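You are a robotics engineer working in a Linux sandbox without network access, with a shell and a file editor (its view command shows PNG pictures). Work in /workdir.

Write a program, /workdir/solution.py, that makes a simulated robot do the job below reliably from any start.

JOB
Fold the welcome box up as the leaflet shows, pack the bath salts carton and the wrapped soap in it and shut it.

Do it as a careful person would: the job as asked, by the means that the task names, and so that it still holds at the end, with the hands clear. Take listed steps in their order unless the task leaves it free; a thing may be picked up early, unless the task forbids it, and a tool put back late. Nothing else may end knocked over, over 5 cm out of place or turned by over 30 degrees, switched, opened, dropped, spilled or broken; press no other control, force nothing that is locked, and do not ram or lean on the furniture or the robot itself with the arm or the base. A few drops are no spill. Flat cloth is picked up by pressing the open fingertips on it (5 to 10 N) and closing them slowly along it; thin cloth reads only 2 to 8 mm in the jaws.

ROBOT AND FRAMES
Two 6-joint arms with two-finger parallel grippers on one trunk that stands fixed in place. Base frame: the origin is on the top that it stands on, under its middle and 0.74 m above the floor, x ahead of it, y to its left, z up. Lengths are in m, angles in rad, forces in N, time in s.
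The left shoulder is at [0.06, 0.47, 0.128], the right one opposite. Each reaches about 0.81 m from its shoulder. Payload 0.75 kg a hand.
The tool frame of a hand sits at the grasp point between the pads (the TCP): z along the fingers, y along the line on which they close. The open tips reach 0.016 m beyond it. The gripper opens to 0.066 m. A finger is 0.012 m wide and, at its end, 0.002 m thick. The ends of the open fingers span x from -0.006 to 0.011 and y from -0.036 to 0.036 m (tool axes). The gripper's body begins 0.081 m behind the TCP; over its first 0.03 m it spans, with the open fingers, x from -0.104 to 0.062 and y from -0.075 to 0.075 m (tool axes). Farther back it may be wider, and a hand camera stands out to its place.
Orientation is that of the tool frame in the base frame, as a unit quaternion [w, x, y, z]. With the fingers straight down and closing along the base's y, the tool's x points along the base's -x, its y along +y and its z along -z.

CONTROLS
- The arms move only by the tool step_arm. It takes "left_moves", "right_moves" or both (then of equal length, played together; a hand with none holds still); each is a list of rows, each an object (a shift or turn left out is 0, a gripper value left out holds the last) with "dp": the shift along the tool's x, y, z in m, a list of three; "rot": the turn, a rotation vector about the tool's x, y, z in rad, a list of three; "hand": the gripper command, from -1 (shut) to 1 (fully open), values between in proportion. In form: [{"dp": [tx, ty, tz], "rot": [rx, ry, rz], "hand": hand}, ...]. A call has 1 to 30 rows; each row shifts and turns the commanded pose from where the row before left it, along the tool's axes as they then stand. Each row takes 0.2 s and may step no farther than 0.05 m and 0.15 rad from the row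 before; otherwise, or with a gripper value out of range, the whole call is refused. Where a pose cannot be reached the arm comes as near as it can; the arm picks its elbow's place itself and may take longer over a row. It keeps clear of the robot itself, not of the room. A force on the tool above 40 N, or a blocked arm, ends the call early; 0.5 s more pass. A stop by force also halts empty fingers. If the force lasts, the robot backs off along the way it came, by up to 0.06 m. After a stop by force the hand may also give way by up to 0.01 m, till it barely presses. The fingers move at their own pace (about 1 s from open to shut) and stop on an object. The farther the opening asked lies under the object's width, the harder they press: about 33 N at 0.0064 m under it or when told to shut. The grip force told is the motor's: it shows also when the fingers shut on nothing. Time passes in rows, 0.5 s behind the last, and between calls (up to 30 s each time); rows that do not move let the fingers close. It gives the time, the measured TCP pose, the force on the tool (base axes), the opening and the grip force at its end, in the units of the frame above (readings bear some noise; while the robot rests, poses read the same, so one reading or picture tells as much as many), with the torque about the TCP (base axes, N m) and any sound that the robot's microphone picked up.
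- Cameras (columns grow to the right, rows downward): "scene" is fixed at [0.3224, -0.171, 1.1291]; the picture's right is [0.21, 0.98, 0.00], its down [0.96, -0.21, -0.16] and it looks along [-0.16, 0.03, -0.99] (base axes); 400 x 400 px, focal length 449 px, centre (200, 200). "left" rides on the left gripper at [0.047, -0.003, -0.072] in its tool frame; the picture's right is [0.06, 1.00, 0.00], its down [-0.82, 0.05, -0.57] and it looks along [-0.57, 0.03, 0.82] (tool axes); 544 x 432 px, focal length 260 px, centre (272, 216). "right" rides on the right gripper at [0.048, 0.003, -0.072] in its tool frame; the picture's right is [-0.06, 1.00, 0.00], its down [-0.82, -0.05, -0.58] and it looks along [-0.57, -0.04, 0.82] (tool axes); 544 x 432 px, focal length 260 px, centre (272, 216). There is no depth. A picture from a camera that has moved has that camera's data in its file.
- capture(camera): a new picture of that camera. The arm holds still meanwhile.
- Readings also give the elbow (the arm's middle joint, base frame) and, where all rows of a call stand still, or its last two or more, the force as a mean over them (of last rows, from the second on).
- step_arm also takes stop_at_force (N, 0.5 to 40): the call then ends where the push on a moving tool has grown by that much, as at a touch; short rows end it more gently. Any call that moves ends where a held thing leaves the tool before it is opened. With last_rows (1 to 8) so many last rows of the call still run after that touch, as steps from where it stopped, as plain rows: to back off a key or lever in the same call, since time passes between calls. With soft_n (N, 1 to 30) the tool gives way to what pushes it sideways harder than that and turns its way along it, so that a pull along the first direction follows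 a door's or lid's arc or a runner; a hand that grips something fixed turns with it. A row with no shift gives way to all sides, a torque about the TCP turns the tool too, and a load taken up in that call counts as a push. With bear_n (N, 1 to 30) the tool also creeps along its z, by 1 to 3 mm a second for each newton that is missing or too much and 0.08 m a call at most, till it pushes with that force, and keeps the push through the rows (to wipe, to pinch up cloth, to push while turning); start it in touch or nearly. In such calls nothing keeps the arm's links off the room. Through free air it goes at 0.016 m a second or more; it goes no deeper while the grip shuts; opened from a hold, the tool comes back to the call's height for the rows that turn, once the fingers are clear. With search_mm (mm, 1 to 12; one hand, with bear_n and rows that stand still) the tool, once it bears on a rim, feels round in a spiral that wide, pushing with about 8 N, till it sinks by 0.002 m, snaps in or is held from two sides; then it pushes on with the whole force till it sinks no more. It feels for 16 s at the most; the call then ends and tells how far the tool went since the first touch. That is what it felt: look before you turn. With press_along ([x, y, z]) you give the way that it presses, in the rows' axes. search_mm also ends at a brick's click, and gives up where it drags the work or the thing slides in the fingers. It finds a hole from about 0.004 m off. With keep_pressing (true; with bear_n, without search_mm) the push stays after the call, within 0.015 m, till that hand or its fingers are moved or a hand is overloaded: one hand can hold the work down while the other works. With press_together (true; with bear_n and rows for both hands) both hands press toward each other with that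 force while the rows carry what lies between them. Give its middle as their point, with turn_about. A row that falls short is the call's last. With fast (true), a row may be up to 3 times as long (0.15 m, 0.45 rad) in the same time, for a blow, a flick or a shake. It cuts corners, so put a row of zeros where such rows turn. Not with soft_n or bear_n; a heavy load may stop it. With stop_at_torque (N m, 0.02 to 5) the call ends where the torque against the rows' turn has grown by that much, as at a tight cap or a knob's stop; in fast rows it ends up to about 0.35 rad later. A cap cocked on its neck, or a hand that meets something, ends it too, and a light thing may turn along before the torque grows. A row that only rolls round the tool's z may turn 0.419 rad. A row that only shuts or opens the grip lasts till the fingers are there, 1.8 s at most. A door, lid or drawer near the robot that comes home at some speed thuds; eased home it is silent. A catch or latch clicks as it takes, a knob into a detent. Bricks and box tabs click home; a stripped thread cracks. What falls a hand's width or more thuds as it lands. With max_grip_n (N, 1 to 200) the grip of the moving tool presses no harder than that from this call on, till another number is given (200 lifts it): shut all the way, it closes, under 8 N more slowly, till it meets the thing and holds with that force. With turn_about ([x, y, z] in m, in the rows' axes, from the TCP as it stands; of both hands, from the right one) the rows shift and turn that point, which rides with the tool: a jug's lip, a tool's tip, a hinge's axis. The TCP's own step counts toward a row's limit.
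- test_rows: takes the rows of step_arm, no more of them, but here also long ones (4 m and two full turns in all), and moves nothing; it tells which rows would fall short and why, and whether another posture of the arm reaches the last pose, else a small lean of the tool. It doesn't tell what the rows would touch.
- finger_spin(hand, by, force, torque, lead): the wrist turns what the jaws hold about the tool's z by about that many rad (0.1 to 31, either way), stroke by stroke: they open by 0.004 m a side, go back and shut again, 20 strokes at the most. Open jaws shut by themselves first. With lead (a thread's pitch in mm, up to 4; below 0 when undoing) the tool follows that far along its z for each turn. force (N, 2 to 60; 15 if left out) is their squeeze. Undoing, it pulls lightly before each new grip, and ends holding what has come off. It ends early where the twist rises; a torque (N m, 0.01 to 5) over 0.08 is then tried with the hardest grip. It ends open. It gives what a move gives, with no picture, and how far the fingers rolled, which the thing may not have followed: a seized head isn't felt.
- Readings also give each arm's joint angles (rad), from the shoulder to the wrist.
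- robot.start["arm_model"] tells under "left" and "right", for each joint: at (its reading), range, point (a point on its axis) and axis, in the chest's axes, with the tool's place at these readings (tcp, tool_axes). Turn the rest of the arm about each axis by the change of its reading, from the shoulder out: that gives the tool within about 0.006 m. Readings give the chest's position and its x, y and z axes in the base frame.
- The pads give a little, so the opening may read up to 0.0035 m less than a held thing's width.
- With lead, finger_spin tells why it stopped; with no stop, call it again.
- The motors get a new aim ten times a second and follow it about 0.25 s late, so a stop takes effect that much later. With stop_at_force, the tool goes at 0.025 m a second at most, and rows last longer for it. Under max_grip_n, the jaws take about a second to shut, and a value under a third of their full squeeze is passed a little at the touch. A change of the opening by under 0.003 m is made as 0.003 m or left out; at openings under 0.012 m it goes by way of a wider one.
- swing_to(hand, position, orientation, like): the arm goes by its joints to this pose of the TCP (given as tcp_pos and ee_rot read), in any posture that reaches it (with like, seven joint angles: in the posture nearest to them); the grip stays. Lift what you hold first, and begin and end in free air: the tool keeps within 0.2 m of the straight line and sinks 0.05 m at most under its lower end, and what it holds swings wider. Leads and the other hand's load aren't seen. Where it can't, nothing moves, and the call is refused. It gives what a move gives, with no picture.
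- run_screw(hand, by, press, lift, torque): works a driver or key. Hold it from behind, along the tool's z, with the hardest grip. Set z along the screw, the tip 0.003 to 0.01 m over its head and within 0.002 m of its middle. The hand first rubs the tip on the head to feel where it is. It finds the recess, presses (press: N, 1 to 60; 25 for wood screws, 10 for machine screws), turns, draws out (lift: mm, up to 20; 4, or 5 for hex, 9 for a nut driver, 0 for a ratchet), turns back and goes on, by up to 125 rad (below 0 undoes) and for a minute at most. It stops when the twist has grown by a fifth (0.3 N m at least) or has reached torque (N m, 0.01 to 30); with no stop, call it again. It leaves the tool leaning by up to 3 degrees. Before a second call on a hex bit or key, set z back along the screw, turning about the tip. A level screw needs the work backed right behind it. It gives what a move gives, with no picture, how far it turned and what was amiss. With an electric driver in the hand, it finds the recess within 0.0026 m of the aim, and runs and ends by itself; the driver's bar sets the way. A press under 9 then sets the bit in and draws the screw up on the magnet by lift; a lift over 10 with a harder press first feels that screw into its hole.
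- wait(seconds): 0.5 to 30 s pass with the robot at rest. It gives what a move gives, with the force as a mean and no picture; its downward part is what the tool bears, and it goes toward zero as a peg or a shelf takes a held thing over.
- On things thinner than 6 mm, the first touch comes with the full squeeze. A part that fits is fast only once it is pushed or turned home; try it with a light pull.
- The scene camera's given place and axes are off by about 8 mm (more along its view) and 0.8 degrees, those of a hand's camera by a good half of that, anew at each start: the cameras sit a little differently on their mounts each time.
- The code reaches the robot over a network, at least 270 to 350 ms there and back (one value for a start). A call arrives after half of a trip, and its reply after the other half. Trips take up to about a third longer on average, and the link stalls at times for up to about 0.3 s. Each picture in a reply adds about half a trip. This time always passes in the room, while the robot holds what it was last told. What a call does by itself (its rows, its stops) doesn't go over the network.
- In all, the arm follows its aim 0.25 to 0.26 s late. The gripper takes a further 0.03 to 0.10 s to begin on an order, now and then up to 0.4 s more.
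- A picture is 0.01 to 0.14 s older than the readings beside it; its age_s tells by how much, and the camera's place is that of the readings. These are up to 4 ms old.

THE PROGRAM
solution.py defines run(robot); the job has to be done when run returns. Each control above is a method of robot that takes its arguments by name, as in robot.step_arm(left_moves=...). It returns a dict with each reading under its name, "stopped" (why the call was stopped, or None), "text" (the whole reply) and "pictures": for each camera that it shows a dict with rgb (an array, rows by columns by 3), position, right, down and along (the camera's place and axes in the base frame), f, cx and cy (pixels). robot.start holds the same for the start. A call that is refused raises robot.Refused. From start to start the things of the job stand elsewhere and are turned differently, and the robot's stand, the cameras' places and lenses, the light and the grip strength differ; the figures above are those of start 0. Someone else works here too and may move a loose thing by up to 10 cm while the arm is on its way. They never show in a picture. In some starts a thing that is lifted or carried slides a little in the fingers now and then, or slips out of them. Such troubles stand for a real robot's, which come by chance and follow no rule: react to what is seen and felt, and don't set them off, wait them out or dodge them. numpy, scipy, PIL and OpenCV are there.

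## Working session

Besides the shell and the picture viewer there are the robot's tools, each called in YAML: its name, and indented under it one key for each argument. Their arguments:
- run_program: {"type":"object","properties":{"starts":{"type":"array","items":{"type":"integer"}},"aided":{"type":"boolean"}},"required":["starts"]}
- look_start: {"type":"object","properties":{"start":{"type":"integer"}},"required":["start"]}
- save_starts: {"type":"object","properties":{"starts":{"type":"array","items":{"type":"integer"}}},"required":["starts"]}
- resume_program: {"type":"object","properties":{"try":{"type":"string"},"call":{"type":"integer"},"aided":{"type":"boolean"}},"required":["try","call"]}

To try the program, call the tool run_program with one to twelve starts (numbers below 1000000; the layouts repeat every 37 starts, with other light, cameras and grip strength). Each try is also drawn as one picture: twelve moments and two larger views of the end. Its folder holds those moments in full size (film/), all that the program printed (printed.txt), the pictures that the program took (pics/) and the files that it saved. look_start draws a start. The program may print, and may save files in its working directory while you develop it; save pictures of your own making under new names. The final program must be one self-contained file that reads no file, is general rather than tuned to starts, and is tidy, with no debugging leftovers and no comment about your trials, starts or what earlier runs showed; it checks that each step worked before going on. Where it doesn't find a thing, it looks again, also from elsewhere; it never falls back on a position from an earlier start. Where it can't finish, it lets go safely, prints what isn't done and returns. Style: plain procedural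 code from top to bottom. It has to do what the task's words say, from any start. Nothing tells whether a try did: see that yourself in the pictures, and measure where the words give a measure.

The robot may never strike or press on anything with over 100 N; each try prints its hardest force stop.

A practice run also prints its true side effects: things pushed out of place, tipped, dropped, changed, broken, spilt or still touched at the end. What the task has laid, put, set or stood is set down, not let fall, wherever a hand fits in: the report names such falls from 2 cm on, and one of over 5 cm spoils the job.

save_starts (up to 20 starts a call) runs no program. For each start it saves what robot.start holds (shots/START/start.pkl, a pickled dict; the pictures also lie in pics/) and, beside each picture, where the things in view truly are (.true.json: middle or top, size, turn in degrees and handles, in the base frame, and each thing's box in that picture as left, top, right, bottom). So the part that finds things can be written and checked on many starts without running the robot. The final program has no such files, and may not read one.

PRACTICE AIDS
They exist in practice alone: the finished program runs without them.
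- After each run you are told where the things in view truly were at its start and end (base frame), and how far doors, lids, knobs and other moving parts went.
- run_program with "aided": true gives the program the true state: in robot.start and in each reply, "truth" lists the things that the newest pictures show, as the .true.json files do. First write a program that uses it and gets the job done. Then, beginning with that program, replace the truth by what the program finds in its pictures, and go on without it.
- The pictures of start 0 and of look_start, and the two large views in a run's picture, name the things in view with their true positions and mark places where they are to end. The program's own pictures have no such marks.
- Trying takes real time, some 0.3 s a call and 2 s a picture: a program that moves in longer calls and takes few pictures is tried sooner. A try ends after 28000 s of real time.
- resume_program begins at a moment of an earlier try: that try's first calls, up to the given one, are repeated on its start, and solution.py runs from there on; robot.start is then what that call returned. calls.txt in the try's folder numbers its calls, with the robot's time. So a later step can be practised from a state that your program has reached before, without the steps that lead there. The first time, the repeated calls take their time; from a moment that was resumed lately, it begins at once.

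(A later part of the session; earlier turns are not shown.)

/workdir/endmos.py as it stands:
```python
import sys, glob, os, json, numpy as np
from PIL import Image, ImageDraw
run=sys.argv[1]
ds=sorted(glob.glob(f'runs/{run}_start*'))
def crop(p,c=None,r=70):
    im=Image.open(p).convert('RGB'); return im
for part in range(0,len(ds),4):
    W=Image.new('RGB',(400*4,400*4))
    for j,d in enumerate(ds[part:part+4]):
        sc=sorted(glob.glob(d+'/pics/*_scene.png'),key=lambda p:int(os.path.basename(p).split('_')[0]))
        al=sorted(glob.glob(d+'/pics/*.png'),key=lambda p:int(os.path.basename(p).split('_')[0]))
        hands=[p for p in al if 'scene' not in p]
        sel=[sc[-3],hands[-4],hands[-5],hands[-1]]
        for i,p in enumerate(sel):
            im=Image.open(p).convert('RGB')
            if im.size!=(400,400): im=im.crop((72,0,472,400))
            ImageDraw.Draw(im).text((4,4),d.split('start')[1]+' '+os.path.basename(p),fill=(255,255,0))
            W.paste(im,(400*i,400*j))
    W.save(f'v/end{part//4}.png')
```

run_program:
  starts: [309,310,311,312,313,314,315,316,317,327,328,331]

```text
start 309: the program ran to its end; ended at 1242 s after 798 calls; force stops 0; side effects: none; picture: runs/092_start309/film.png
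truly, at the start (base frame, m): welcome box middle [0.163, 0.022, 0.001], turned 56.0 degrees; bath salts carton middle [0.217, -0.2, 0.009], turned -29.0 degrees; welcome box inside top [0.16, 0.024, 0.002], turned 56.0 degrees; wrapped soap middle [0.106, -0.209, 0.01], turned 151.0 degrees; welcome box front wall middle [0.233, -0.026, 0.001], turned to 0.0 degrees (shut 90.0, open 0.0); welcome box right front ear middle [0.293, 0.064, 0.001], turned to -0.0 degrees (shut 90.0, open 0.0); welcome box right outer wall middle [0.228, 0.116, 0.001], turned to -0.0 degrees (shut 90.0, open 0.0); welcome box right wall top middle [0.245, 0.142, 0.001], turned to -0.0 degrees (shut 90.0, open 0.0); welcome box left front ear middle [0.171, -0.114, 0.001], turned to -0.0 degrees (shut 90.0, open 0.0); welcome box right inner wall middle [0.262, 0.167, 0.001], turned to -0.0 degrees (shut 90.0, open 0.0); welcome box left outer wall middle [0.099, -0.073, 0.001], turned to -0.0 degrees (shut 90.0, open 0.0); welcome box back wall middle [0.093, 0.069, 0.001], turned to -0.0 degrees (shut 90.0, open 0.0); welcome box right back ear middle [0.156, 0.158, 0.001], turned to -0.0 degrees (shut 90.0, open 0.0); welcome box left wall top middle [0.081, -0.098, 0.001], turned to -0.0 degrees (shut 90.0, open 0.0); welcome box left inner wall middle [0.064, -0.123, 0.001], turned to -0.0 degrees (shut 90.0, open 0.0); welcome box left back ear middle [0.034, -0.021, 0.001], turned to 0.0 degrees (shut 90.0, open 0.0)
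truly, at the end (base frame, m): welcome box right wall top middle [0.247, 0.087, 0.058], turned to 89.9 degrees (shut 90.0, open 0.0); welcome box left wall top middle [0.261, -0.08, 0.058], turned to 88.5 degrees (shut 90.0, open 0.0); welcome box right outer wall middle [0.246, 0.089, 0.03], turned to 89.6 degrees (shut 90.0, open 0.0); welcome box right lid wing middle [0.248, 0.078, 0.035], turned to 97.7 degrees (shut 90.0, open 0.0); welcome box left outer wall middle [0.261, -0.082, 0.03], turned to 89.5 degrees (shut 90.0, open 0.0); welcome box right inner wall middle [0.247, 0.084, 0.03], turned to 90.0 degrees (shut 90.0, open 0.0); welcome box left lid wing middle [0.261, -0.071, 0.035], turned to 97.6 degrees (shut 90.0, open 0.0); welcome box left inner wall middle [0.261, -0.077, 0.03], turned to 90.8 degrees (shut 90.0, open 0.0); welcome box lid middle [0.254, 0.003, 0.056], turned to 91.0 degrees (shut 90.0, open 0.0); welcome box back wall middle [0.199, -0.001, 0.03], turned to 91.1 degrees (shut 90.0, open 0.0); welcome box front wall middle [0.31, 0.008, 0.029], turned to 89.3 degrees (shut 90.0, open 0.0)
truly, parts that move: welcome box front wall turns from 90 (shut) to 0 (open) degrees: 0 at the start, -28.6 to 150.7 on the way, 89.3 at the end; welcome box right front ear turns from 90 (shut) to 0 (open) degrees: -0 at the start, -22.6 to 146.4 on the way, 89.5 at the end; welcome box right outer wall turns from 90 (shut) to 0 (open) degrees: -0 at the start, -0.7 to 90.5 on the way, 89.6 at the end; welcome box right wall top turns from 90 (shut) to 0 (open) degrees: -0 at the start, -0 to 101.3 on the way, 89.9 at the end; welcome box left front ear turns from 90 (shut) to 0 (open) degrees: -0 at the start, -22.6 to 146 on the way, 89.5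 at the end; welcome box right inner wall turns from 90 (shut) to 0 (open) degrees: -0 at the start, -0 to 96.7 on the way, 90 at the end; welcome box left outer wall turns from 90 (shut) to 0 (open) degrees: -0 at the start, -1.5 to 90.5 on the way, 89.5 at the end; welcome box back wall turns from 90 (shut) to 0 (open) degrees: -0 at the start, -0.1 to 141.3 on the way, 91.1 at the end
The box is folded, packed and shut.

start 310: the program ran to its end; ended at 1472 s after 947 calls; force stops 0; side effects: none; picture: runs/092_start310/film.png
truly, at the start (base frame, m): welcome box middle [0.102, -0.184, 0.001], turned -65.0 degrees; bath salts carton middle [0.196, 0.146, 0.009], turned 87.0 degrees; welcome box inside top [0.106, -0.183, 0.002], turned -65.0 degrees; wrapped soap middle [0.293, 0.124, 0.009], turned 3.0 degrees; welcome box left lid wing middle [0.215, -0.024, 0.001], turned to 0.0 degrees (shut 90.0, open 0.0); leaflet middle [0.474, -0.004, 0.133], turned -87.0 degrees; welcome box tuck flap middle [0.328, -0.08, 0.001], turned to -0.0 degrees (shut 90.0, open 0.0); welcome box lid middle [0.255, -0.114, 0.001], turned to -0.0 degrees (shut 90.0, open 0.0); welcome box left back ear middle [0.132, -0.052, 0.001], turned to 0.0 degrees (shut 90.0, open 0.0); welcome box back wall middle [0.179, -0.149, 0.001], turned to -0.0 degrees (shut 90.0, open 0.0); welcome box right lid wing middle [0.298, -0.203, 0.001], turned to 0.0 degrees (shut 90.0, open 0.0); welcome box right back ear middle [0.223, -0.248, 0.001], turned to 0.0 degrees (shut 90.0, open 0.0); welcome box left outer wall middle [0.054, -0.08, 0.001], turned to -0.0 degrees (shut 90.0, open 0.0); welcome box left wall top middle [0.041, -0.053, 0.001], turned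 to 0.0 degrees (shut 90.0, open 0.0); welcome box left inner wall middle [0.029, -0.025, 0.001], turned to 0.0 degrees (shut 90.0, open 0.0); welcome box right inner wall middle [0.176, -0.344, 0.001], turned to 0.0 degrees (shut 90.0, open 0.0)
truly, at the end (base frame, m): welcome box right wall top middle [0.174, -0.091, 0.058], turned to 88.0 degrees (shut 90.0, open 0.0); welcome box left wall top middle [0.179, 0.077, 0.058], turned to 89.2 degrees (shut 90.0, open 0.0); welcome box right outer wall middle [0.174, -0.093, 0.03], turned to 89.5 degrees (shut 90.0, open 0.0); welcome box right lid wing middle [0.173, -0.082, 0.035], turned to 97.5 degrees (shut 90.0, open 0.0); welcome box right inner wall middle [0.174, -0.088, 0.03], turned to 91.5 degrees (shut 90.0, open 0.0); welcome box left outer wall middle [0.179, 0.079, 0.03], turned to 89.6 degrees (shut 90.0, open 0.0); welcome box left lid wing middle [0.177, 0.067, 0.035], turned to 98.6 degrees (shut 90.0, open 0.0); welcome box left inner wall middle [0.179, 0.074, 0.03], turned to 90.7 degrees (shut 90.0, open 0.0); welcome box lid middle [0.176, -0.007, 0.056], turned to 90.8 degrees (shut 90.0, open 0.0); guest shampoo miniature middle [0.44, 0.3, 0.028], turned 171.0 degrees; welcome box back wall middle [0.232, -0.009, 0.03], turned to 91.3 degrees (shut 90.0, open 0.0); welcome box front wall middle [0.12, -0.006, 0.029], turned to 89.1 degrees (shut 90.0, open 0.0); leaflet middle [0.474, -0.004, 0.133], turned -87.0 degrees
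truly, parts that move: welcome box left lid wing turns from 90 (shut) to 0 (open) degrees: 0 at the start, -1.8 to 171.7 on the way, 98.6 at the end; welcome box tuck flap turns from 90 (shut) to 0 (open) degrees: -0 at the start, -0 to 121.4 on the way, 88.7 at the end; welcome box lid turns from 90 (shut) to 0 (open) degrees: -0 at the start, -25.1 to 90.9 on the way, 90.8 at the end; welcome box left back ear turns from 90 (shut) to 0 (open) degrees: 0 at the start, -0.1 to 147.7 on the way, 89.5 at the end; welcome box back wall turns from 90 (shut) to 0 (open) degrees: -0 at the start, -0.5 to 140.3 on the way, 91.3 at the end; welcome box right lid wing turns from 90 (shut) to 0 (open) degrees: 0 at the start, 0 to 172 on the way, 97.5 at the end; welcome box right back ear turns from 90 (shut) to 0 (open) degrees: 0 at the start, -0.6 to 149.8 on the way, 89.5 at the end; welcome box left outer wall turns from 90 (shut) to 0 (open) degrees: -0 at the start, -0.2 to 90.5 on the way, 89.6 at the end
side wall+: no room for the right hand
The box is folded, packed and shut.

start 311: the program ran to its end; ended at 1194 s after 750 calls; force stops 0; side effects: none; picture: runs/092_start311/film.png
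truly, at the start (base frame, m): welcome box middle [0.226, 0.029, 0.001], turned 79.0 degrees; bath salts carton middle [0.13, -0.264, 0.009], turned 49.0 degrees; wrapped soap middle [0.008, -0.21, 0.009], turned 26.0 degrees; welcome box front wall middle [0.309, 0.014, 0.001], turned to 0.0 degrees (shut 90.0, open 0.0); welcome box right front ear middle [0.327, 0.12, 0.001], turned to -0.0 degrees (shut 90.0, open 0.0); welcome box left front ear middle [0.287, -0.092, 0.001], turned to -0.0 degrees (shut 90.0, open 0.0); welcome box right outer wall middle [0.247, 0.142, 0.001], turned to -0.0 degrees (shut 90.0, open 0.0); welcome box left outer wall middle [0.205, -0.083, 0.001], turned to -0.0 degrees (shut 90.0, open 0.0); welcome box back wall middle [0.143, 0.045, 0.001], turned to -0.0 degrees (shut 90.0, open 0.0); welcome box right wall top middle [0.253, 0.172, 0.001], turned to 0.0 degrees (shut 90.0, open 0.0); welcome box left wall top middle [0.199, -0.114, 0.001], turned to 0.0 degrees (shut 90.0, open 0.0); welcome box right inner wall middle [0.259, 0.202, 0.001], turned to 0.0 degrees (shut 90.0, open 0.0); welcome box left back ear middle [0.125, -0.062, 0.001], turned to 0.0 degrees (shut 90.0, open 0.0); welcome box left inner wall middle [0.193, -0.143, 0.001], turned to 0.0 degrees (shut 90.0, open 0.0); welcome box lid middle [0.061, 0.06, 0.001], turned to -0.0 degrees (shut 90.0, open 0.0); welcome box right lid wing middle [0.078, 0.158, 0.001], turned to 0.0 degrees (shut 90.0, open 0.0)
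truly, at the end (base frame, m): welcome box right wall top middle [0.266, 0.087, 0.058], turned to 88.9 degrees (shut 90.0, open 0.0); welcome box left wall top middle [0.27, -0.081, 0.058], turned to 88.3 degrees (shut 90.0, open 0.0); welcome box right outer wall middle [0.266, 0.089, 0.03], turned to 89.6 degrees (shut 90.0, open 0.0); welcome box right lid wing middle [0.267, 0.078, 0.035], turned to 97.7 degrees (shut 90.0, open 0.0); welcome box right inner wall middle [0.266, 0.084, 0.03], turned to 91.1 degrees (shut 90.0, open 0.0); welcome box left outer wall middle [0.27, -0.083, 0.03], turned to 89.5 degrees (shut 90.0, open 0.0); welcome box left lid wing middle [0.271, -0.071, 0.035], turned to 98.5 degrees (shut 90.0, open 0.0); welcome box left inner wall middle [0.27, -0.078, 0.03], turned to 91.0 degrees (shut 90.0, open 0.0); welcome box lid middle [0.268, 0.003, 0.056], turned to 91.2 degrees (shut 90.0, open 0.0); welcome box back wall middle [0.212, 0.002, 0.03], turned to 90.9 degrees (shut 90.0, open 0.0); welcome box front wall middle [0.324, 0.005, 0.029], turned to 89.4 degrees (shut 90.0, open 0.0); welcome box tuck flap middle [0.322, 0.005, 0.028], turned to 88.3 degrees (shut 90.0, open 0.0)
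truly, parts that move: welcome box front wall turns from 90 (shut) to 0 (open) degrees: 0 at the start, -27.5 to 150.3 on the way, 89.4 at the end; welcome box right front ear turns from 90 (shut) to 0 (open) degrees: -0 at the start, -21.2 to 147.3 on the way, 89.5 at the end; welcome box left front ear turns from 90 (shut) to 0 (open) degrees: -0 at the start, -21.2 to 147 on the way, 89.5 at the end; welcome box right outer wall turns from 90 (shut) to 0 (open) degrees: -0 at the start, -1.4 to 90.4 on the way, 89.6 at the end; welcome box left outer wall turns from 90 (shut) to 0 (open) degrees: -0 at the start, -2.5 to 90.5 on the way, 89.5 at the end; welcome box back wall turns from 90 (shut) to 0 (open) degrees: -0 at the start, -0.1 to 142.9 on the way, 90.9 at the end; welcome box right wall top turns from 90 (shut) to 0 (open) degrees: 0 at the start, 0 to 102.6 on the way, 88.9 at the end; welcome box left wall top turns from 90 (shut) to 0 (open) degrees: 0 at the start, 0 to 101.4 on the way, 88.3 at the end
The box is folded, packed and shut.

start 312: the program ran to its end; ended at 1250 s after 789 calls; force stops 0; side effects: none; picture: runs/092_start312/film.png
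truly, at the start (base frame, m): welcome box middle [0.174, 0.097, 0.001], turned 111.0 degrees; bath salts carton middle [0.026, -0.135, 0.009], turned 132.0 degrees; welcome box inside top [0.17, 0.096, 0.002], turned 111.0 degrees; wrapped soap middle [0.109, -0.328, 0.009], turned 90.0 degrees; welcome box left front ear middle [0.29, 0.026, 0.001], turned to -0.0 degrees (shut 90.0, open 0.0); welcome box front wall middle [0.252, 0.127, 0.001], turned to 0.0 degrees (shut 90.0, open 0.0); welcome box left outer wall middle [0.215, -0.01, 0.001], turned to -0.0 degrees (shut 90.0, open 0.0); welcome box left wall top middle [0.226, -0.039, 0.001], turned to 0.0 degrees (shut 90.0, open 0.0); welcome box left inner wall middle [0.237, -0.067, 0.001], turned to 0.0 degrees (shut 90.0, open 0.0); welcome box right front ear middle [0.212, 0.228, 0.001], turned to -0.0 degrees (shut 90.0, open 0.0); welcome box left back ear middle [0.136, -0.034, 0.001], turned to 0.0 degrees (shut 90.0, open 0.0); welcome box right outer wall middle [0.133, 0.204, 0.001], turned to -0.0 degrees (shut 90.0, open 0.0); welcome box back wall middle [0.095, 0.066, 0.001], turned to -0.0 degrees (shut 90.0, open 0.0); welcome box right wall top middle [0.122, 0.232, 0.001], turned to 0.0 degrees (shut 90.0, open 0.0); welcome box right inner wall middle [0.111, 0.261, 0.001], turned to 0.0 degrees (shut 90.0, open 0.0); welcome box right back ear middle [0.058, 0.168, 0.001], turned to 0.0 degrees (shut 90.0, open 0.0)
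truly, at the end (base frame, m): welcome box middle [0.266, -0.005, 0.001], turned 91.0 degrees; welcome box left wall top middle [0.267, -0.088, 0.058], turned to 87.6 degrees (shut 90.0, open 0.0); welcome box right wall top middle [0.265, 0.079, 0.058], turned to 88.3 degrees (shut 90.0, open 0.0); welcome box left outer wall middle [0.267, -0.091, 0.03], turned to 89.5 degrees (shut 90.0, open 0.0); welcome box left lid wing middle [0.268, -0.079, 0.035], turned to 99.3 degrees (shut 90.0, open 0.0); welcome box left inner wall middle [0.267, -0.085, 0.03], turned to 91.6 degrees (shut 90.0, open 0.0); welcome box right outer wall middle [0.265, 0.081, 0.03], turned to 89.6 degrees (shut 90.0, open 0.0); welcome box right lid wing middle [0.266, 0.07, 0.035], turned to 98.7 degrees (shut 90.0, open 0.0); welcome box right inner wall middle [0.265, 0.077, 0.03], turned to 91.7 degrees (shut 90.0, open 0.0); welcome box lid middle [0.266, -0.005, 0.056], turned to 91.1 degrees (shut 90.0, open 0.0); welcome box back wall middle [0.211, -0.005, 0.03], turned to 91.1 degrees (shut 90.0, open 0.0); welcome box front wall middle [0.322, -0.004, 0.029], turned to 89.3 degrees (shut 90.0, open 0.0)
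truly, parts that move: welcome box left front ear turns from 90 (shut) to 0 (open) degrees: -0 at the start, -23 to 146.7 on the way, 89.5 at the end; welcome box front wall turns from 90 (shut) to 0 (open) degrees: 0 at the start, -28 to 150.9 on the way, 89.3 at the end; welcome box left outer wall turns from 90 (shut) to 0 (open) degrees: -0 at the start, -0.1 to 90.5 on the way, 89.5 at the end; welcome box left wall top turns from 90 (shut) to 0 (open) degrees: 0 at the start, 0 to 101 on the way, 87.6 at the end; welcome box left inner wall turns from 90 (shut) to 0 (open) degrees: 0 at the start, 0 to 98.1 on the way, 91.6 at the end; welcome box right front ear turns from 90 (shut) to 0 (open) degrees: -0 at the start, -23 to 146.8 on the way, 89.5 at the end; welcome box left back ear turns from 90 (shut) to 0 (open) degrees: 0 at the start, -1.2 to 149.8 on the way, 89.5 at the end; welcome box right outer wall turns from 90 (shut) to 0 (open) degrees: -0 at the start, -1.6 to 90.4 on the way, 89.6 at the end
The box is folded, packed and shut.

start 313: the program ran to its end; ended at 1272 s after 800 calls; force stops 0; side effects: none; picture: runs/092_start313/film.png
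truly, at the start (base frame, m): welcome box middle [0.21, 0.074, 0.001], turned 77.0 degrees; bath salts carton middle [0.189, -0.228, 0.009], turned -24.0 degrees; welcome box inside top [0.206, 0.075, 0.002], turned 77.0 degrees; wrapped soap middle [0.049, -0.148, 0.009], turned -16.0 degrees; welcome box front wall middle [0.292, 0.056, 0.001], turned to 0.0 degrees (shut 90.0, open 0.0); welcome box right front ear middle [0.314, 0.161, 0.001], turned to -0.0 degrees (shut 90.0, open 0.0); welcome box left front ear middle [0.266, -0.049, 0.001], turned to -0.0 degrees (shut 90.0, open 0.0); welcome box right outer wall middle [0.235, 0.186, 0.001], turned to -0.0 degrees (shut 90.0, open 0.0); welcome box right wall top middle [0.242, 0.216, 0.001], turned to 0.0 degrees (shut 90.0, open 0.0); welcome box left outer wall middle [0.184, -0.037, 0.001], turned to -0.0 degrees (shut 90.0, open 0.0); welcome box right inner wall middle [0.249, 0.246, 0.001], turned to 0.0 degrees (shut 90.0, open 0.0); welcome box left inner wall middle [0.171, -0.097, 0.001], turned to 0.0 degrees (shut 90.0, open 0.0); welcome box left wall top middle [0.177, -0.067, 0.001], turned to 0.0 degrees (shut 90.0, open 0.0); welcome box back wall middle [0.127, 0.093, 0.001], turned to -0.0 degrees (shut 90.0, open 0.0); welcome box right back ear middle [0.153, 0.198, 0.001], turned to 0.0 degrees (shut 90.0, open 0.0); welcome box left back ear middle [0.105, -0.013, 0.001], turned to 0.0 degrees (shut 90.0, open 0.0)
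truly, at the end (base frame, m): welcome box middle [0.259, 0.002, 0.001], turned 93.0 degrees; welcome box right wall top middle [0.254, 0.085, 0.058], turned to 89.3 degrees (shut 90.0, open 0.0); welcome box left wall top middle [0.264, -0.082, 0.058], turned to 87.0 degrees (shut 90.0, open 0.0); welcome box right outer wall middle [0.254, 0.087, 0.03], turned to 89.5 degrees (shut 90.0, open 0.0); welcome box right lid wing middle [0.255, 0.076, 0.035], turned to 97.9 degrees (shut 90.0, open 0.0); welcome box right inner wall middle [0.254, 0.083, 0.03], turned to 90.6 degrees (shut 90.0, open 0.0); welcome box left outer wall middle [0.264, -0.084, 0.03], turned to 89.5 degrees (shut 90.0, open 0.0); welcome box left lid wing middle [0.264, -0.073, 0.035], turned to 97.2 degrees (shut 90.0, open 0.0); welcome box left inner wall middle [0.264, -0.079, 0.03], turned to 92.5 degrees (shut 90.0, open 0.0); welcome box lid middle [0.259, 0.002, 0.056], turned to 91.1 degrees (shut 90.0, open 0.0); welcome box back wall middle [0.203, -0.002, 0.03], turned to 91.0 degrees (shut 90.0, open 0.0); welcome box front wall middle [0.315, 0.005, 0.029], turned to 89.4 degrees (shut 90.0, open 0.0)
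truly, parts that move: welcome box front wall turns from 90 (shut) to 0 (open) degrees: 0 at the start, -27.5 to 152.2 on the way, 89.4 at the end; welcome box right front ear turns from 90 (shut) to 0 (open) degrees: -0 at the start, -26.8 to 146.5 on the way, 89.5 at the end; welcome box left front ear turns from 90 (shut) to 0 (open) degrees: -0 at the start, -26.8 to 146.8 on the way, 89.5 at the end; welcome box right outer wall turns from 90 (shut) to 0 (open) degrees: -0 at the start, -1.2 to 90.4 on the way, 89.5 at the end; welcome box right wall top turns from 90 (shut) to 0 (open) degrees: 0 at the start, 0 to 101 on the way, 89.3 at the end; welcome box left outer wall turns from 90 (shut) to 0 (open) degrees: -0 at the start, -1.8 to 90.5 on the way, 89.5 at the end; welcome box right inner wall turns from 90 (shut) to 0 (open) degrees: 0 at the start, 0 to 97.1 on the way, 90.6 at the end; welcome box left inner wall turns from 90 (shut) to 0 (open) degrees: 0 at the start, 0 to 108.4 on the way, 92.5 at the end
The box is folded, packed and shut.

start 314: the program ran to its end; ended at 471 s after 242 calls; force stops 0; side effects: none; picture: runs/092_start314/film.png
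truly, at the start (base frame, m): welcome box middle [0.071, -0.152, 0.001], turned -96.0 degrees; bath salts carton middle [0.16, 0.084, 0.009], turned 109.0 degrees; welcome box inside top [0.075, -0.152, 0.002], turned -96.0 degrees; wrapped soap middle [0.387, 0.046, 0.009], turned 29.0 degrees; welcome box left lid wing middle [0.25, -0.07, 0.001], turned to 0.0 degrees (shut 90.0, open 0.0); leaflet middle [0.523, -0.247, 0.133], turned -89.0 degrees; welcome box left back ear middle [0.164, -0.052, 0.001], turned to 0.0 degrees (shut 90.0, open 0.0); welcome box lid middle [0.238, -0.168, 0.001], turned to -0.0 degrees (shut 90.0, open 0.0); welcome box tuck flap middle [0.318, -0.176, 0.001], turned to -0.0 degrees (shut 90.0, open 0.0); welcome box back wall middle [0.155, -0.16, 0.001], turned to -0.0 degrees (shut 90.0, open 0.0); welcome box left wall top middle [0.085, -0.007, 0.001], turned to 0.0 degrees (shut 90.0, open 0.0); welcome box left inner wall middle [0.088, 0.023, 0.001], turned to 0.0 degrees (shut 90.0, open 0.0); welcome box left outer wall middle [0.082, -0.038, 0.001], turned to -0.0 degrees (shut 90.0, open 0.0); welcome box right lid wing middle [0.23, -0.266, 0.001], turned to 0.0 degrees (shut 90.0, open 0.0); welcome box left front ear middle [-0.001, -0.036, 0.001], turned to -0.0 degrees (shut 90.0, open 0.0); guest shampoo miniature middle [0.44, 0.25, 0.028], turned 171.0 degrees
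truly, at the end (base frame, m): welcome box middle [0.071, -0.152, 0.001], turned -96.0 degrees; bath salts carton middle [0.01, 0.204, 0.009], turned 107.0 degrees; welcome box inside top [0.075, -0.152, 0.002], turned -96.0 degrees; wrapped soap middle [0.467, 0.012, 0.009], turned 26.0 degrees; welcome box right lid wing middle [0.23, -0.266, 0.001], turned to 0.0 degrees (shut 90.0, open 0.0); welcome box right back ear middle [0.143, -0.267, 0.001], turned to 0.0 degrees (shut 90.0, open 0.0); welcome box lid middle [0.238, -0.168, 0.001], turned to -0.0 degrees (shut 90.0, open 0.0); welcome box back wall middle [0.155, -0.16, 0.001], turned to -0.0 degrees (shut 90.0, open 0.0); welcome box tuck flap middle [0.318, -0.176, 0.001], turned to -0.0 degrees (shut 90.0, open 0.0); welcome box right outer wall middle [0.06, -0.266, 0.001], turned to -0.0 degrees (shut 90.0, open 0.0); welcome box right wall top middle [0.057, -0.296, 0.001], turned to 0.0 degrees (shut 90.0, open 0.0); welcome box right inner wall middle [0.054, -0.326, 0.001], turned to 0.0 degrees (shut 90.0, open 0.0); guest shampoo miniature middle [0.44, 0.25, 0.028], turned 171.0 degrees; leaflet middle [0.523, -0.247, 0.133], turned -89.0 degrees; welcome box left lid wing middle [0.25, -0.07, 0.001], turned to 0.0 degrees (shut 90.0, open 0.0); welcome box left back ear middle [0.164, -0.052, 0.001], turned to 0.0 degrees (shut 90.0, open 0.0)
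truly, parts that move: welcome box left lid wing turns from 90 (shut) to 0 (open) degrees: 0 at the start, 0 to 0 on the way, 0 at the end; welcome box left back ear turns from 90 (shut) to 0 (open) degrees: 0 at the start, 0 to 0 on the way, 0 at the end; welcome box lid turns from 90 (shut) to 0 (open) degrees: -0 at the start, -0 to -0 on the way, -0 at the end; welcome box tuck flap turns from 90 (shut) to 0 (open) degrees: -0 at the start, -0 to -0 on the way, -0 at the end; welcome box back wall turns from 90 (shut) to 0 (open) degrees: -0 at the start, -0 to -0 on the way, -0 at the end; welcome box left wall top turns from 90 (shut) to 0 (open) degrees: 0 at the start, 0 to 0 on the way, 0 at the end; welcome box left inner wall turns from 90 (shut) to 0 (open) degrees: 0 at the start, 0 to 0 on the way, 0 at the end; welcome box left outer wall turns from 90 (shut) to 0 (open) degrees: -0 at the start, -0 to -0 on the way, -0 at the end
front wall up: the left hand missed the wrapped soap
front wall up: no room to pick up the wrapped soap
front wall up: no room to pick up the wrapped soap
front wall up: no room to pick up the wrapped soap
front wall up: no room to pick up the wrapped soap
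front wall up: no room to pick up the wrapped soap
front wall up: no room to pick up the wrapped soap
front wall up: no room to pick up the wrapped soap
front wall up: no room to pick up the wrapped soap
front wall up: no room to pick up the wrapped soap
front wall up: no room to pick up the wrapped soap
front wall up: no room to pick up the wrapped soap
front wall up: no room to pick up the wrapped soap
Giving up: the step 'front wall up' keeps failing.
Not done: folding the box up, packing the bath salts carton, packing the wrapped soap, shutting the box.

start 315: the program ran to its end; ended at 1266 s after 778 calls; force stops 0; side effects: none; picture: runs/092_start315/film.png
truly, at the start (base frame, m): welcome box middle [0.198, 0.174, 0.001], turned 119.0 degrees; bath salts carton middle [0.239, -0.264, 0.009], turned 85.0 degrees; welcome box inside top [0.195, 0.172, 0.002], turned 119.0 degrees; wrapped soap middle [0.151, -0.193, 0.009], turned 14.0 degrees; welcome box left inner wall middle [0.285, 0.022, 0.001], turned to 0.0 degrees (shut 90.0, open 0.0); welcome box left front ear middle [0.324, 0.121, 0.001], turned to -0.0 degrees (shut 90.0, open 0.0); welcome box front wall middle [0.272, 0.216, 0.001], turned to 0.0 degrees (shut 90.0, open 0.0); welcome box left outer wall middle [0.255, 0.075, 0.001], turned to -0.0 degrees (shut 90.0, open 0.0); welcome box left wall top middle [0.27, 0.048, 0.001], turned to 0.0 degrees (shut 90.0, open 0.0); welcome box left back ear middle [0.179, 0.04, 0.001], turned to 0.0 degrees (shut 90.0, open 0.0); welcome box right front ear middle [0.217, 0.309, 0.001], turned to -0.0 degrees (shut 90.0, open 0.0); welcome box back wall middle [0.125, 0.133, 0.001], turned to -0.0 degrees (shut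 90.0, open 0.0); welcome box right outer wall middle [0.142, 0.274, 0.001], turned to -0.0 degrees (shut 90.0, open 0.0); welcome box left lid wing middle [0.099, 0.005, 0.001], turned to 0.0 degrees (shut 90.0, open 0.0); welcome box right wall top middle [0.127, 0.301, 0.001], turned to 0.0 degrees (shut 90.0, open 0.0); welcome box right back ear middle [0.073, 0.228, 0.001], turned to 0.0 degrees (shut 90.0, open 0.0)
truly, at the end (base frame, m): welcome box left wall top middle [0.263, -0.098, 0.058], turned to 89.1 degrees (shut 90.0, open 0.0); welcome box right wall top middle [0.258, 0.07, 0.058], turned to 87.9 degrees (shut 90.0, open 0.0); welcome box left outer wall middle [0.264, -0.1, 0.03], turned to 89.5 degrees (shut 90.0, open 0.0); welcome box left lid wing middle [0.264, -0.088, 0.035], turned to 98.4 degrees (shut 90.0, open 0.0); welcome box left inner wall middle [0.263, -0.095, 0.03], turned to 90.1 degrees (shut 90.0, open 0.0); welcome box right outer wall middle [0.258, 0.072, 0.03], turned to 89.6 degrees (shut 90.0, open 0.0); welcome box right lid wing middle [0.259, 0.061, 0.035], turned to 96.9 degrees (shut 90.0, open 0.0); welcome box right inner wall middle [0.258, 0.067, 0.03], turned to 92.0 degrees (shut 90.0, open 0.0); welcome box lid middle [0.261, -0.014, 0.056], turned to 91.0 degrees (shut 90.0, open 0.0); welcome box back wall middle [0.205, -0.016, 0.03], turned to 91.1 degrees (shut 90.0, open 0.0); welcome box front wall middle [0.317, -0.012, 0.029], turned to 89.3 degrees (shut 90.0, open 0.0)
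truly, parts that move: welcome box left inner wall turns from 90 (shut) to 0 (open) degrees: 0 at the start, 0 to 96.9 on the way, 90.1 at the end; welcome box left front ear turns from 90 (shut) to 0 (open) degrees: -0 at the start, -27.5 to 145.8 on the way, 89.5 at the end; welcome box front wall turns from 90 (shut) to 0 (open) degrees: 0 at the start, -34.9 to 152.7 on the way, 89.3 at the end; welcome box left outer wall turns from 90 (shut) to 0 (open) degrees: -0 at the start, -0.1 to 90.5 on the way, 89.5 at the end; welcome box left wall top turns from 90 (shut) to 0 (open) degrees: 0 at the start, 0 to 100.9 on the way, 89.1 at the end; welcome box left back ear turns from 90 (shut) to 0 (open) degrees: 0 at the start, -0.6 to 147 on the way, 89.5 at the end; welcome box right front ear turns from 90 (shut) to 0 (open) degrees: -0 at the start, -27.5 to 146.4 on the way, 89.5 at the end; welcome box back wall turns from 90 (shut) to 0 (open) degrees: -0 at the start, -0.3 to 141.9 on the way, 91.1 at the end
The box is folded, packed and shut.

start 316: the program ran to its end; ended at 1371 s after 868 calls; force stops 1, the hardest at 40 N; side effects: none; picture: runs/092_start316/film.png
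truly, at the start (base frame, m): welcome box middle [0.102, -0.21, 0.001], turned -125.0 degrees; bath salts carton middle [0.132, 0.279, 0.009], turned -4.0 degrees; welcome box inside top [0.105, -0.212, 0.002], turned -125.0 degrees; wrapped soap middle [0.287, 0.087, 0.009], turned -176.0 degrees; leaflet middle [0.473, -0.037, 0.133], turned -84.0 degrees; welcome box left inner wall middle [0.202, -0.065, 0.001], turned to 0.0 degrees (shut 90.0, open 0.0); welcome box left wall top middle [0.185, -0.09, 0.001], turned to 0.0 degrees (shut 90.0, open 0.0); welcome box left outer wall middle [0.167, -0.116, 0.001], turned to -0.0 degrees (shut 90.0, open 0.0); welcome box tuck flap middle [0.306, -0.351, 0.001], turned to -0.0 degrees (shut 90.0, open 0.0); welcome box left back ear middle [0.232, -0.168, 0.001], turned to 0.0 degrees (shut 90.0, open 0.0); welcome box left lid wing middle [0.298, -0.225, 0.001], turned to 0.0 degrees (shut 90.0, open 0.0); welcome box lid middle [0.24, -0.305, 0.001], turned to -0.0 degrees (shut 90.0, open 0.0); welcome box left front ear middle [0.095, -0.074, 0.001], turned to -0.0 degrees (shut 90.0, open 0.0); welcome box right lid wing middle [0.186, -0.388, 0.001], turned to 0.0 degrees (shut 90.0, open 0.0); welcome box back wall middle [0.172, -0.258, 0.001], turned to -0.0 degrees (shut 90.0, open 0.0); guest shampoo miniature middle [0.44, 0.25, 0.028], turned 171.0 degrees
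truly, at the end (base frame, m): welcome box right wall top middle [0.184, -0.086, 0.058], turned to 88.0 degrees (shut 90.0, open 0.0); welcome box left wall top middle [0.182, 0.082, 0.058], turned to 88.1 degrees (shut 90.0, open 0.0); welcome box right outer wall middle [0.184, -0.088, 0.03], turned to 89.5 degrees (shut 90.0, open 0.0); welcome box right lid wing middle [0.183, -0.077, 0.035], turned to 97.6 degrees (shut 90.0, open 0.0); welcome box left outer wall middle [0.182, 0.084, 0.03], turned to 89.6 degrees (shut 90.0, open 0.0); welcome box right inner wall middle [0.184, -0.083, 0.03], turned to 91.7 degrees (shut 90.0, open 0.0); welcome box left lid wing middle [0.181, 0.072, 0.035], turned to 99.6 degrees (shut 90.0, open 0.0); welcome box left inner wall middle [0.182, 0.079, 0.03], turned to 91.9 degrees (shut 90.0, open 0.0); guest shampoo miniature middle [0.44, 0.25, 0.028], turned 171.0 degrees; welcome box lid middle [0.183, -0.002, 0.056], turned to 91.0 degrees (shut 90.0, open 0.0); welcome box back wall middle [0.238, -0.001, 0.03], turned to 91.2 degrees (shut 90.0, open 0.0); welcome box front wall middle [0.127, -0.003, 0.029], turned to 89.2 degrees (shut 90.0, open 0.0); leaflet middle [0.473, -0.037, 0.133], turned -84.0 degrees
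truly, parts that move: welcome box left inner wall turns from 90 (shut) to 0 (open) degrees: 0 at the start, -0.1 to 106.5 on the way, 91.9 at the end; welcome box left wall top turns from 90 (shut) to 0 (open) degrees: 0 at the start, -0.1 to 102.8 on the way, 88.1 at the end; welcome box left outer wall turns from 90 (shut) to 0 (open) degrees: -0 at the start, -0.8 to 90.5 on the way, 89.6 at the end; welcome box tuck flap turns from 90 (shut) to 0 (open) degrees: -0 at the start, -6.4 to 121.7 on the way, 88.6 at the end; welcome box left back ear turns from 90 (shut) to 0 (open) degrees: 0 at the start, -0.3 to 148.4 on the way, 89.5 at the end; welcome box left lid wing turns from 90 (shut) to 0 (open) degrees: 0 at the start, -4.9 to 172 on the way, 99.6 at the end; welcome box lid turns from 90 (shut) to 0 (open) degrees: -0 at the start, -25.3 to 91 on the way, 91 at the end; welcome box left front ear turns from 90 (shut) to 0 (open) degrees: -0 at the start, -32.3 to 144.6 on the way, 89.5 at the end
front wall up: stopped in row 3 (right hand): the force on the tool passed its limit at 40 N (the readings are from after the stop); the commanded pose is now the measured one
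The box is folded, packed and shut.

start 317: the program ran to its end; ended at 1342 s after 813 calls; force stops 0; side effects: none; picture: runs/092_start317/film.png
truly, at the start (base frame, m): welcome box middle [0.067, -0.164, 0.001], turned -119.0 degrees; bath salts carton middle [0.151, 0.249, 0.009], turned 121.0 degrees; welcome box inside top [0.071, -0.166, 0.002], turned -119.0 degrees; wrapped soap middle [0.328, 0.15, 0.009], turned -42.0 degrees; leaflet middle [0.528, -0.262, 0.133], turned -91.0 degrees; welcome box tuck flap middle [0.285, -0.284, 0.001], turned to -0.0 degrees (shut 90.0, open 0.0); welcome box left lid wing middle [0.264, -0.16, 0.001], turned to 0.0 degrees (shut 90.0, open 0.0); welcome box lid middle [0.214, -0.245, 0.001], turned to -0.0 degrees (shut 90.0, open 0.0); welcome box left back ear middle [0.192, -0.11, 0.001], turned to 0.0 degrees (shut 90.0, open 0.0); welcome box back wall middle [0.141, -0.205, 0.001], turned to -0.0 degrees (shut 90.0, open 0.0); welcome box right lid wing middle [0.168, -0.333, 0.001], turned to 0.0 degrees (shut 90.0, open 0.0); welcome box left inner wall middle [0.152, -0.011, 0.001], turned to 0.0 degrees (shut 90.0, open 0.0); welcome box left wall top middle [0.137, -0.037, 0.001], turned to 0.0 degrees (shut 90.0, open 0.0); welcome box left outer wall middle [0.123, -0.064, 0.001], turned to -0.0 degrees (shut 90.0, open 0.0); welcome box right back ear middle [0.088, -0.299, 0.001], turned to 0.0 degrees (shut 90.0, open 0.0); welcome box left front ear middle [0.047, -0.03, 0.001], turned to -0.0 degrees (shut 90.0, open 0.0)
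truly, at the end (base frame, m): welcome box right wall top middle [0.179, -0.091, 0.058], turned to 88.8 degrees (shut 90.0, open 0.0); welcome box left wall top middle [0.193, 0.076, 0.058], turned to 89.6 degrees (shut 90.0, open 0.0); welcome box right outer wall middle [0.178, -0.094, 0.03], turned to 89.5 degrees (shut 90.0, open 0.0); welcome box right lid wing middle [0.178, -0.083, 0.035], turned to 96.3 degrees (shut 90.0, open 0.0); welcome box right inner wall middle [0.179, -0.088, 0.03], turned to 90.5 degrees (shut 90.0, open 0.0); welcome box left outer wall middle [0.193, 0.078, 0.03], turned to 89.5 degrees (shut 90.0, open 0.0); welcome box left lid wing middle [0.191, 0.067, 0.035], turned to 96.3 degrees (shut 90.0, open 0.0); welcome box left inner wall middle [0.193, 0.073, 0.03], turned to 90.3 degrees (shut 90.0, open 0.0); guest shampoo miniature middle [0.44, 0.25, 0.028], turned 171.0 degrees; welcome box lid middle [0.186, -0.008, 0.056], turned to 90.8 degrees (shut 90.0, open 0.0); leaflet middle [0.528, -0.262, 0.133], turned -91.0 degrees; welcome box back wall middle [0.241, -0.013, 0.03], turned to 91.3 degrees (shut 90.0, open 0.0); welcome box tuck flap middle [0.132, -0.003, 0.029], turned to 88.8 degrees (shut 90.0, open 0.0); welcome box front wall middle [0.13, -0.003, 0.029], turned to 89.1 degrees (shut 90.0, open 0.0)
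truly, parts that move: welcome box tuck flap turns from 90 (shut) to 0 (open) degrees: -0 at the start, -3.8 to 121.8 on the way, 88.8 at the end; welcome box left lid wing turns from 90 (shut) to 0 (open) degrees: 0 at the start, -5.4 to 169.3 on the way, 96.3 at the end; welcome box lid turns from 90 (shut) to 0 (open) degrees: -0 at the start, -27.1 to 90.8 on the way, 90.8 at the end; welcome box left back ear turns from 90 (shut) to 0 (open) degrees: 0 at the start, 0 to 147.6 on the way, 89.5 at the end; welcome box back wall turns from 90 (shut) to 0 (open) degrees: -0 at the start, -0.5 to 141 on the way, 91.3 at the end; welcome box right lid wing turns from 90 (shut) to 0 (open) degrees: 0 at the start, 0 to 168.8 on the way, 96.3 at the end; welcome box left inner wall turns from 90 (shut) to 0 (open) degrees: 0 at the start, -0.2 to 105.9 on the way, 90.3 at the end; welcome box left wall top turns from 90 (shut) to 0 (open) degrees: 0 at the start, -0.1 to 103.3 on the way, 89.6 at the end
The box is folded, packed and shut.

start 327: the program ran to its end; ended at 1463 s after 897 calls; force stops 0; side effects: none; picture: runs/092_start327/film.png
truly, at the start (base frame, m): welcome box middle [0.062, -0.208, 0.001], turned -89.0 degrees; bath salts carton middle [0.277, 0.045, 0.009], turned -90.0 degrees; welcome box inside top [0.066, -0.207, 0.002], turned -89.0 degrees; wrapped soap middle [0.454, 0.095, 0.009], turned -83.0 degrees; leaflet middle [0.46, -0.24, 0.133], turned -98.0 degrees; guest shampoo miniature middle [0.44, 0.25, 0.028], turned 171.0 degrees; welcome box right lid wing middle [0.232, -0.305, 0.001], turned to 0.0 degrees (shut 90.0, open 0.0); welcome box tuck flap middle [0.31, -0.205, 0.001], turned to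 -0.0 degrees (shut 90.0, open 0.0); welcome box right back ear middle [0.146, -0.315, 0.001], turned to 0.0 degrees (shut 90.0, open 0.0); welcome box lid middle [0.23, -0.206, 0.001], turned to -0.0 degrees (shut 90.0, open 0.0); welcome box right inner wall middle [0.063, -0.383, 0.001], turned to 0.0 degrees (shut 90.0, open 0.0); welcome box right wall top middle [0.063, -0.353, 0.001], turned to 0.0 degrees (shut 90.0, open 0.0); welcome box back wall middle [0.146, -0.207, 0.001], turned to -0.0 degrees (shut 90.0, open 0.0); welcome box right outer wall middle [0.063, -0.322, 0.001], turned to -0.0 degrees (shut 90.0, open 0.0); welcome box left lid wing middle [0.23, -0.107, 0.001], turned to 0.0 degrees (shut 90.0, open 0.0)
truly, at the end (base frame, m): welcome box right wall top middle [0.18, -0.087, 0.058], turned to 88.6 degrees (shut 90.0, open 0.0); welcome box left wall top middle [0.191, 0.08, 0.058], turned to 90.1 degrees (shut 90.0, open 0.0); leaflet middle [0.46, -0.24, 0.133], turned -98.0 degrees; welcome box right outer wall middle [0.18, -0.089, 0.03], turned to 89.5 degrees (shut 90.0, open 0.0); welcome box right lid wing middle [0.179, -0.078, 0.035], turned to 97.2 degrees (shut 90.0, open 0.0); welcome box right inner wall middle [0.18, -0.084, 0.03], turned to 90.8 degrees (shut 90.0, open 0.0); welcome box left outer wall middle [0.191, 0.083, 0.03], turned to 89.6 degrees (shut 90.0, open 0.0); welcome box left lid wing middle [0.19, 0.071, 0.035], turned to 99.2 degrees (shut 90.0, open 0.0); welcome box left inner wall middle [0.191, 0.078, 0.03], turned to 89.8 degrees (shut 90.0, open 0.0); guest shampoo miniature middle [0.44, 0.25, 0.028], turned 171.0 degrees; welcome box lid middle [0.185, -0.003, 0.056], turned to 90.9 degrees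 (shut 90.0, open 0.0); welcome box back wall middle [0.241, -0.007, 0.03], turned to 91.2 degrees (shut 90.0, open 0.0); welcome box front wall middle [0.129, 0.001, 0.029], turned to 89.2 degrees (shut 90.0, open 0.0)
truly, parts that move: welcome box right lid wing turns from 90 (shut) to 0 (open) degrees: 0 at the start, -0.5 to 169.3 on the way, 97.2 at the end; welcome box tuck flap turns from 90 (shut) to 0 (open) degrees: -0 at the start, -3.2 to 120.8 on the way, 88.7 at the end; welcome box right back ear turns from 90 (shut) to 0 (open) degrees: 0 at the start, -0.4 to 150.1 on the way, 89.5 at the end; welcome box lid turns from 90 (shut) to 0 (open) degrees: -0 at the start, -25.9 to 90.9 on the way, 90.9 at the end; welcome box right inner wall turns from 90 (shut) to 0 (open) degrees: 0 at the start, -7.4 to 96.7 on the way, 90.8 at the end; welcome box right wall top turns from 90 (shut) to 0 (open) degrees: 0 at the start, -8 to 101.3 on the way, 88.6 at the end; welcome box back wall turns from 90 (shut) to 0 (open) degrees: -0 at the start, -0.1 to 140.1 on the way, 91.2 at the end; welcome box right outer wall turns from 90 (shut) to 0 (open) degrees: -0 at the start, -15.3 to 90.5 on the way, 89.5 at the end
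side wall+: no room for the right hand
The box is folded, packed and shut.

start 328: the program ran to its end; ended at 1411 s after 880 calls; force stops 0; side effects: none; picture: runs/092_start328/film.png
truly, at the start (base frame, m): welcome box middle [0.034, -0.189, 0.001], turned -111.0 degrees; bath salts carton middle [0.131, 0.118, 0.009], turned 22.0 degrees; welcome box inside top [0.038, -0.19, 0.002], turned -111.0 degrees; wrapped soap middle [0.348, 0.056, 0.009], turned 54.0 degrees; welcome box left lid wing middle [0.228, -0.158, 0.001], turned to 0.0 degrees (shut 90.0, open 0.0); welcome box left back ear middle [0.151, -0.118, 0.001], turned to 0.0 degrees (shut 90.0, open 0.0); welcome box left inner wall middle [0.098, -0.025, 0.001], turned to 0.0 degrees (shut 90.0, open 0.0); welcome box left wall top middle [0.087, -0.053, 0.001], turned to 0.0 degrees (shut 90.0, open 0.0); welcome box left outer wall middle [0.076, -0.082, 0.001], turned to -0.0 degrees (shut 90.0, open 0.0); welcome box tuck flap middle [0.266, -0.278, 0.001], turned to -0.0 degrees (shut 90.0, open 0.0); welcome box lid middle [0.191, -0.249, 0.001], turned to -0.0 degrees (shut 90.0, open 0.0); leaflet middle [0.534, -0.198, 0.133], turned -91.0 degrees; welcome box right lid wing middle [0.157, -0.342, 0.001], turned to 0.0 degrees (shut 90.0, open 0.0); welcome box back wall middle [0.113, -0.219, 0.001], turned to -0.0 degrees (shut 90.0, open 0.0); guest shampoo miniature middle [0.44, 0.25, 0.028], turned 171.0 degrees; welcome box left front ear middle [-0.004, -0.058, 0.001], turned to -0.0 degrees (shut 90.0, open 0.0)
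truly, at the end (base frame, m): welcome box right wall top middle [0.188, -0.088, 0.058], turned to 88.5 degrees (shut 90.0, open 0.0); welcome box left wall top middle [0.191, 0.079, 0.058], turned to 89.6 degrees (shut 90.0, open 0.0); welcome box right outer wall middle [0.188, -0.09, 0.03], turned to 89.5 degrees (shut 90.0, open 0.0); welcome box right lid wing middle [0.187, -0.079, 0.035], turned to 98.4 degrees (shut 90.0, open 0.0); welcome box right inner wall middle [0.188, -0.085, 0.03], turned to 91.1 degrees (shut 90.0, open 0.0); welcome box left outer wall middle [0.191, 0.082, 0.03], turned to 89.6 degrees (shut 90.0, open 0.0); welcome box left lid wing middle [0.189, 0.07, 0.035], turned to 99.3 degrees (shut 90.0, open 0.0); welcome box left inner wall middle [0.19, 0.077, 0.03], turned to 90.3 degrees (shut 90.0, open 0.0); guest shampoo miniature middle [0.44, 0.25, 0.028], turned 171.0 degrees; welcome box lid middle [0.189, -0.004, 0.056], turned to 90.9 degrees (shut 90.0, open 0.0); leaflet middle [0.534, -0.198, 0.133], turned -91.0 degrees; welcome box back wall middle [0.245, -0.005, 0.03], turned to 91.2 degrees (shut 90.0, open 0.0); welcome box front wall middle [0.133, -0.004, 0.029], turned to 89.2 degrees (shut 90.0, open 0.0); welcome box tuck flap middle [0.135, -0.004, 0.028], turned to 88.7 degrees (shut 90.0, open 0.0)
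truly, parts that move: welcome box left lid wing turns from 90 (shut) to 0 (open) degrees: 0 at the start, -5.5 to 172 on the way, 99.3 at the end; welcome box left back ear turns from 90 (shut) to 0 (open) degrees: 0 at the start, 0 to 144.8 on the way, 89.5 at the end; welcome box left inner wall turns from 90 (shut) to 0 (open) degrees: 0 at the start, -0.1 to 96.4 on the way, 90.3 at the end; welcome box left wall top turns from 90 (shut) to 0 (open) degrees: 0 at the start, -0.1 to 103.5 on the way, 89.6 at the end; welcome box left outer wall turns from 90 (shut) to 0 (open) degrees: -0 at the start, -0.2 to 90.4 on the way, 89.6 at the end; welcome box tuck flap turns from 90 (shut) to 0 (open) degrees: -0 at the start, -0 to 120.9 on the way, 88.7 at the end; welcome box lid turns from 90 (shut) to 0 (open) degrees: -0 at the start, -28.4 to 90.9 on the way, 90.9 at the end; welcome box right lid wing turns from 90 (shut) to 0 (open) degrees: 0 at the start, -1.2 to 172 on the way, 98.4 at the end
The box is folded, packed and shut.

start 331: the program ran to its end; ended at 1557 s after 962 calls; force stops 0; side effects: none; picture: runs/092_start331/film.png
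truly, at the start (base frame, m): welcome box middle [0.093, -0.154, 0.001], turned -87.0 degrees; bath salts carton middle [0.433, 0.156, 0.009], turned -42.0 degrees; welcome box inside top [0.097, -0.154, 0.002], turned -87.0 degrees; wrapped soap middle [0.189, 0.133, 0.009], turned -84.0 degrees; leaflet middle [0.492, -0.232, 0.133], turned -89.0 degrees; welcome box left lid wing middle [0.257, -0.045, 0.001], turned to 0.0 degrees (shut 90.0, open 0.0); welcome box right lid wing middle [0.269, -0.243, 0.001], turned to 0.0 degrees (shut 90.0, open 0.0); welcome box tuck flap middle [0.341, -0.139, 0.001], turned to -0.0 degrees (shut 90.0, open 0.0); guest shampoo miniature middle [0.44, 0.25, 0.028], turned 171.0 degrees; welcome box left back ear middle [0.169, -0.041, 0.001], turned to 0.0 degrees (shut 90.0, open 0.0); welcome box lid middle [0.261, -0.144, 0.001], turned to -0.0 degrees (shut 90.0, open 0.0); welcome box right back ear middle [0.183, -0.257, 0.001], turned to 0.0 degrees (shut 90.0, open 0.0); welcome box back wall middle [0.178, -0.149, 0.001], turned to -0.0 degrees (shut 90.0, open 0.0); welcome box left inner wall middle [0.083, 0.021, 0.001], turned to 0.0 degrees (shut 90.0, open 0.0); welcome box left wall top middle [0.084, -0.009, 0.001], turned to 0.0 degrees (shut 90.0, open 0.0); welcome box left outer wall middle [0.086, -0.04, 0.001], turned to -0.0 degrees (shut 90.0, open 0.0)
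truly, at the end (base frame, m): welcome box middle [0.184, 0.002, 0.001], turned -91.0 degrees; welcome box right wall top middle [0.183, -0.082, 0.058], turned to 88.3 degrees (shut 90.0, open 0.0); welcome box left wall top middle [0.185, 0.086, 0.058], turned to 87.7 degrees (shut 90.0, open 0.0); welcome box right outer wall middle [0.183, -0.084, 0.03], turned to 89.5 degrees (shut 90.0, open 0.0); welcome box left outer wall middle [0.185, 0.088, 0.03], turned to 89.6 degrees (shut 90.0, open 0.0); welcome box right lid wing middle [0.182, -0.072, 0.035], turned to 98.6 degrees (shut 90.0, open 0.0); welcome box left lid wing middle [0.184, 0.076, 0.035], turned to 98.5 degrees (shut 90.0, open 0.0); welcome box right inner wall middle [0.183, -0.079, 0.03], turned to 91.5 degrees (shut 90.0, open 0.0); welcome box left inner wall middle [0.185, 0.083, 0.03], turned to 92.2 degrees (shut 90.0, open 0.0); leaflet middle [0.492, -0.232, 0.133], turned -89.0 degrees; welcome box lid middle [0.184, 0.002, 0.056], turned to 90.8 degrees (shut 90.0, open 0.0); guest shampoo miniature middle [0.44, 0.25, 0.028], turned 171.0 degrees; welcome box back wall middle [0.239, 0.001, 0.03], turned to 91.3 degrees (shut 90.0, open 0.0); welcome box front wall middle [0.127, 0.003, 0.029], turned to 89.1 degrees (shut 90.0, open 0.0); welcome box tuck flap middle [0.129, 0.003, 0.028], turned to 88.8 degrees (shut 90.0, open 0.0)
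truly, parts that move: welcome box left lid wing turns from 90 (shut) to 0 (open) degrees: 0 at the start, -3.9 to 170.4 on the way, 98.5 at the end; welcome box right lid wing turns from 90 (shut) to 0 (open) degrees: 0 at the start, -0.1 to 171.5 on the way, 98.6 at the end; welcome box tuck flap turns from 90 (shut) to 0 (open) degrees: -0 at the start, -0 to 121.7 on the way, 88.8 at the end; welcome box left back ear turns from 90 (shut) to 0 (open) degrees: 0 at the start, -0.8 to 147.3 on the way, 89.5 at the end; welcome box lid turns from 90 (shut) to 0 (open) degrees: -0 at the start, -33.1 to 90.8 on the way, 90.8 at the end; welcome box right back ear turns from 90 (shut) to 0 (open) degrees: 0 at the start, -0.6 to 147.3 on the way, 89.5 at the end; welcome box back wall turns from 90 (shut) to 0 (open) degrees: -0 at the start, -0.1 to 140.9 on the way, 91.3 at the end; welcome box left inner wall turns from 90 (shut) to 0 (open) degrees: 0 at the start, 0 to 104.4 on the way, 92.2 at the end
bath salts carton packed: the left hand missed the bath salts carton
The box is folded, packed and shut.
```

```bash
cd /workdir; python3 endmos.py 092; ls runs/092_start314 runs/092_start314/pics | head -120
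```

```text
runs/092_start314:
calls.txt
film
film.png
pics
printed.txt
solution.py

runs/092_start314/pics:
000_left.json
000_left.png
000_right.json
000_right.png
000_scene.json
000_scene.png
007_left.json
007_left.png
008_right.json
008_right.png
009_scene.json
009_scene.png
011_left.json
011_left.png
016_left.json
016_left.png
019_left.json
019_left.png
021_left.json
021_left.png
025_left.json
025_left.png
030_left.json
030_left.png
034_left.json
034_left.png
039_left.json
039_left.png
044_right.json
044_right.png
047_right.json
047_right.png
050_right.json
050_right.png
052_right.json
052_right.png
059_right.json
059_right.png
061_right.json
061_right.png
064_right.json
064_right.png
066_right.json
066_right.png
071_left.json
071_left.png
072_right.json
072_right.png
073_scene.json
073_scene.png
079_left.json
079_left.png
080_scene.json
080_scene.png
109_left.json
109_left.png
110_right.json
110_right.png
111_scene.json
111_scene.png
118_left.json
118_left.png
119_scene.json
119_scene.png
141_left.json
141_left.png
142_right.json
142_right.png
143_scene.json
143_scene.png
147_left.json
147_left.png
148_right.json
148_right.png
149_scene.json
149_scene.png
153_left.json
153_left.png
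154_right.json
154_right.png
155_scene.json
155_scene.png
163_left.json
163_left.png
164_right.json
164_right.png
165_scene.json
165_scene.png
173_left.json
173_left.png
174_right.json
174_right.png
175_scene.json
175_scene.png
183_left.json
183_left.png
184_right.json
184_right.png
185_scene.json
185_scene.png
193_left.json
193_left.png
194_right.json
194_right.png
195_scene.json
195_scene.png
203_left.json
203_left.png
204_right.json
204_right.png
205_scene.json
```

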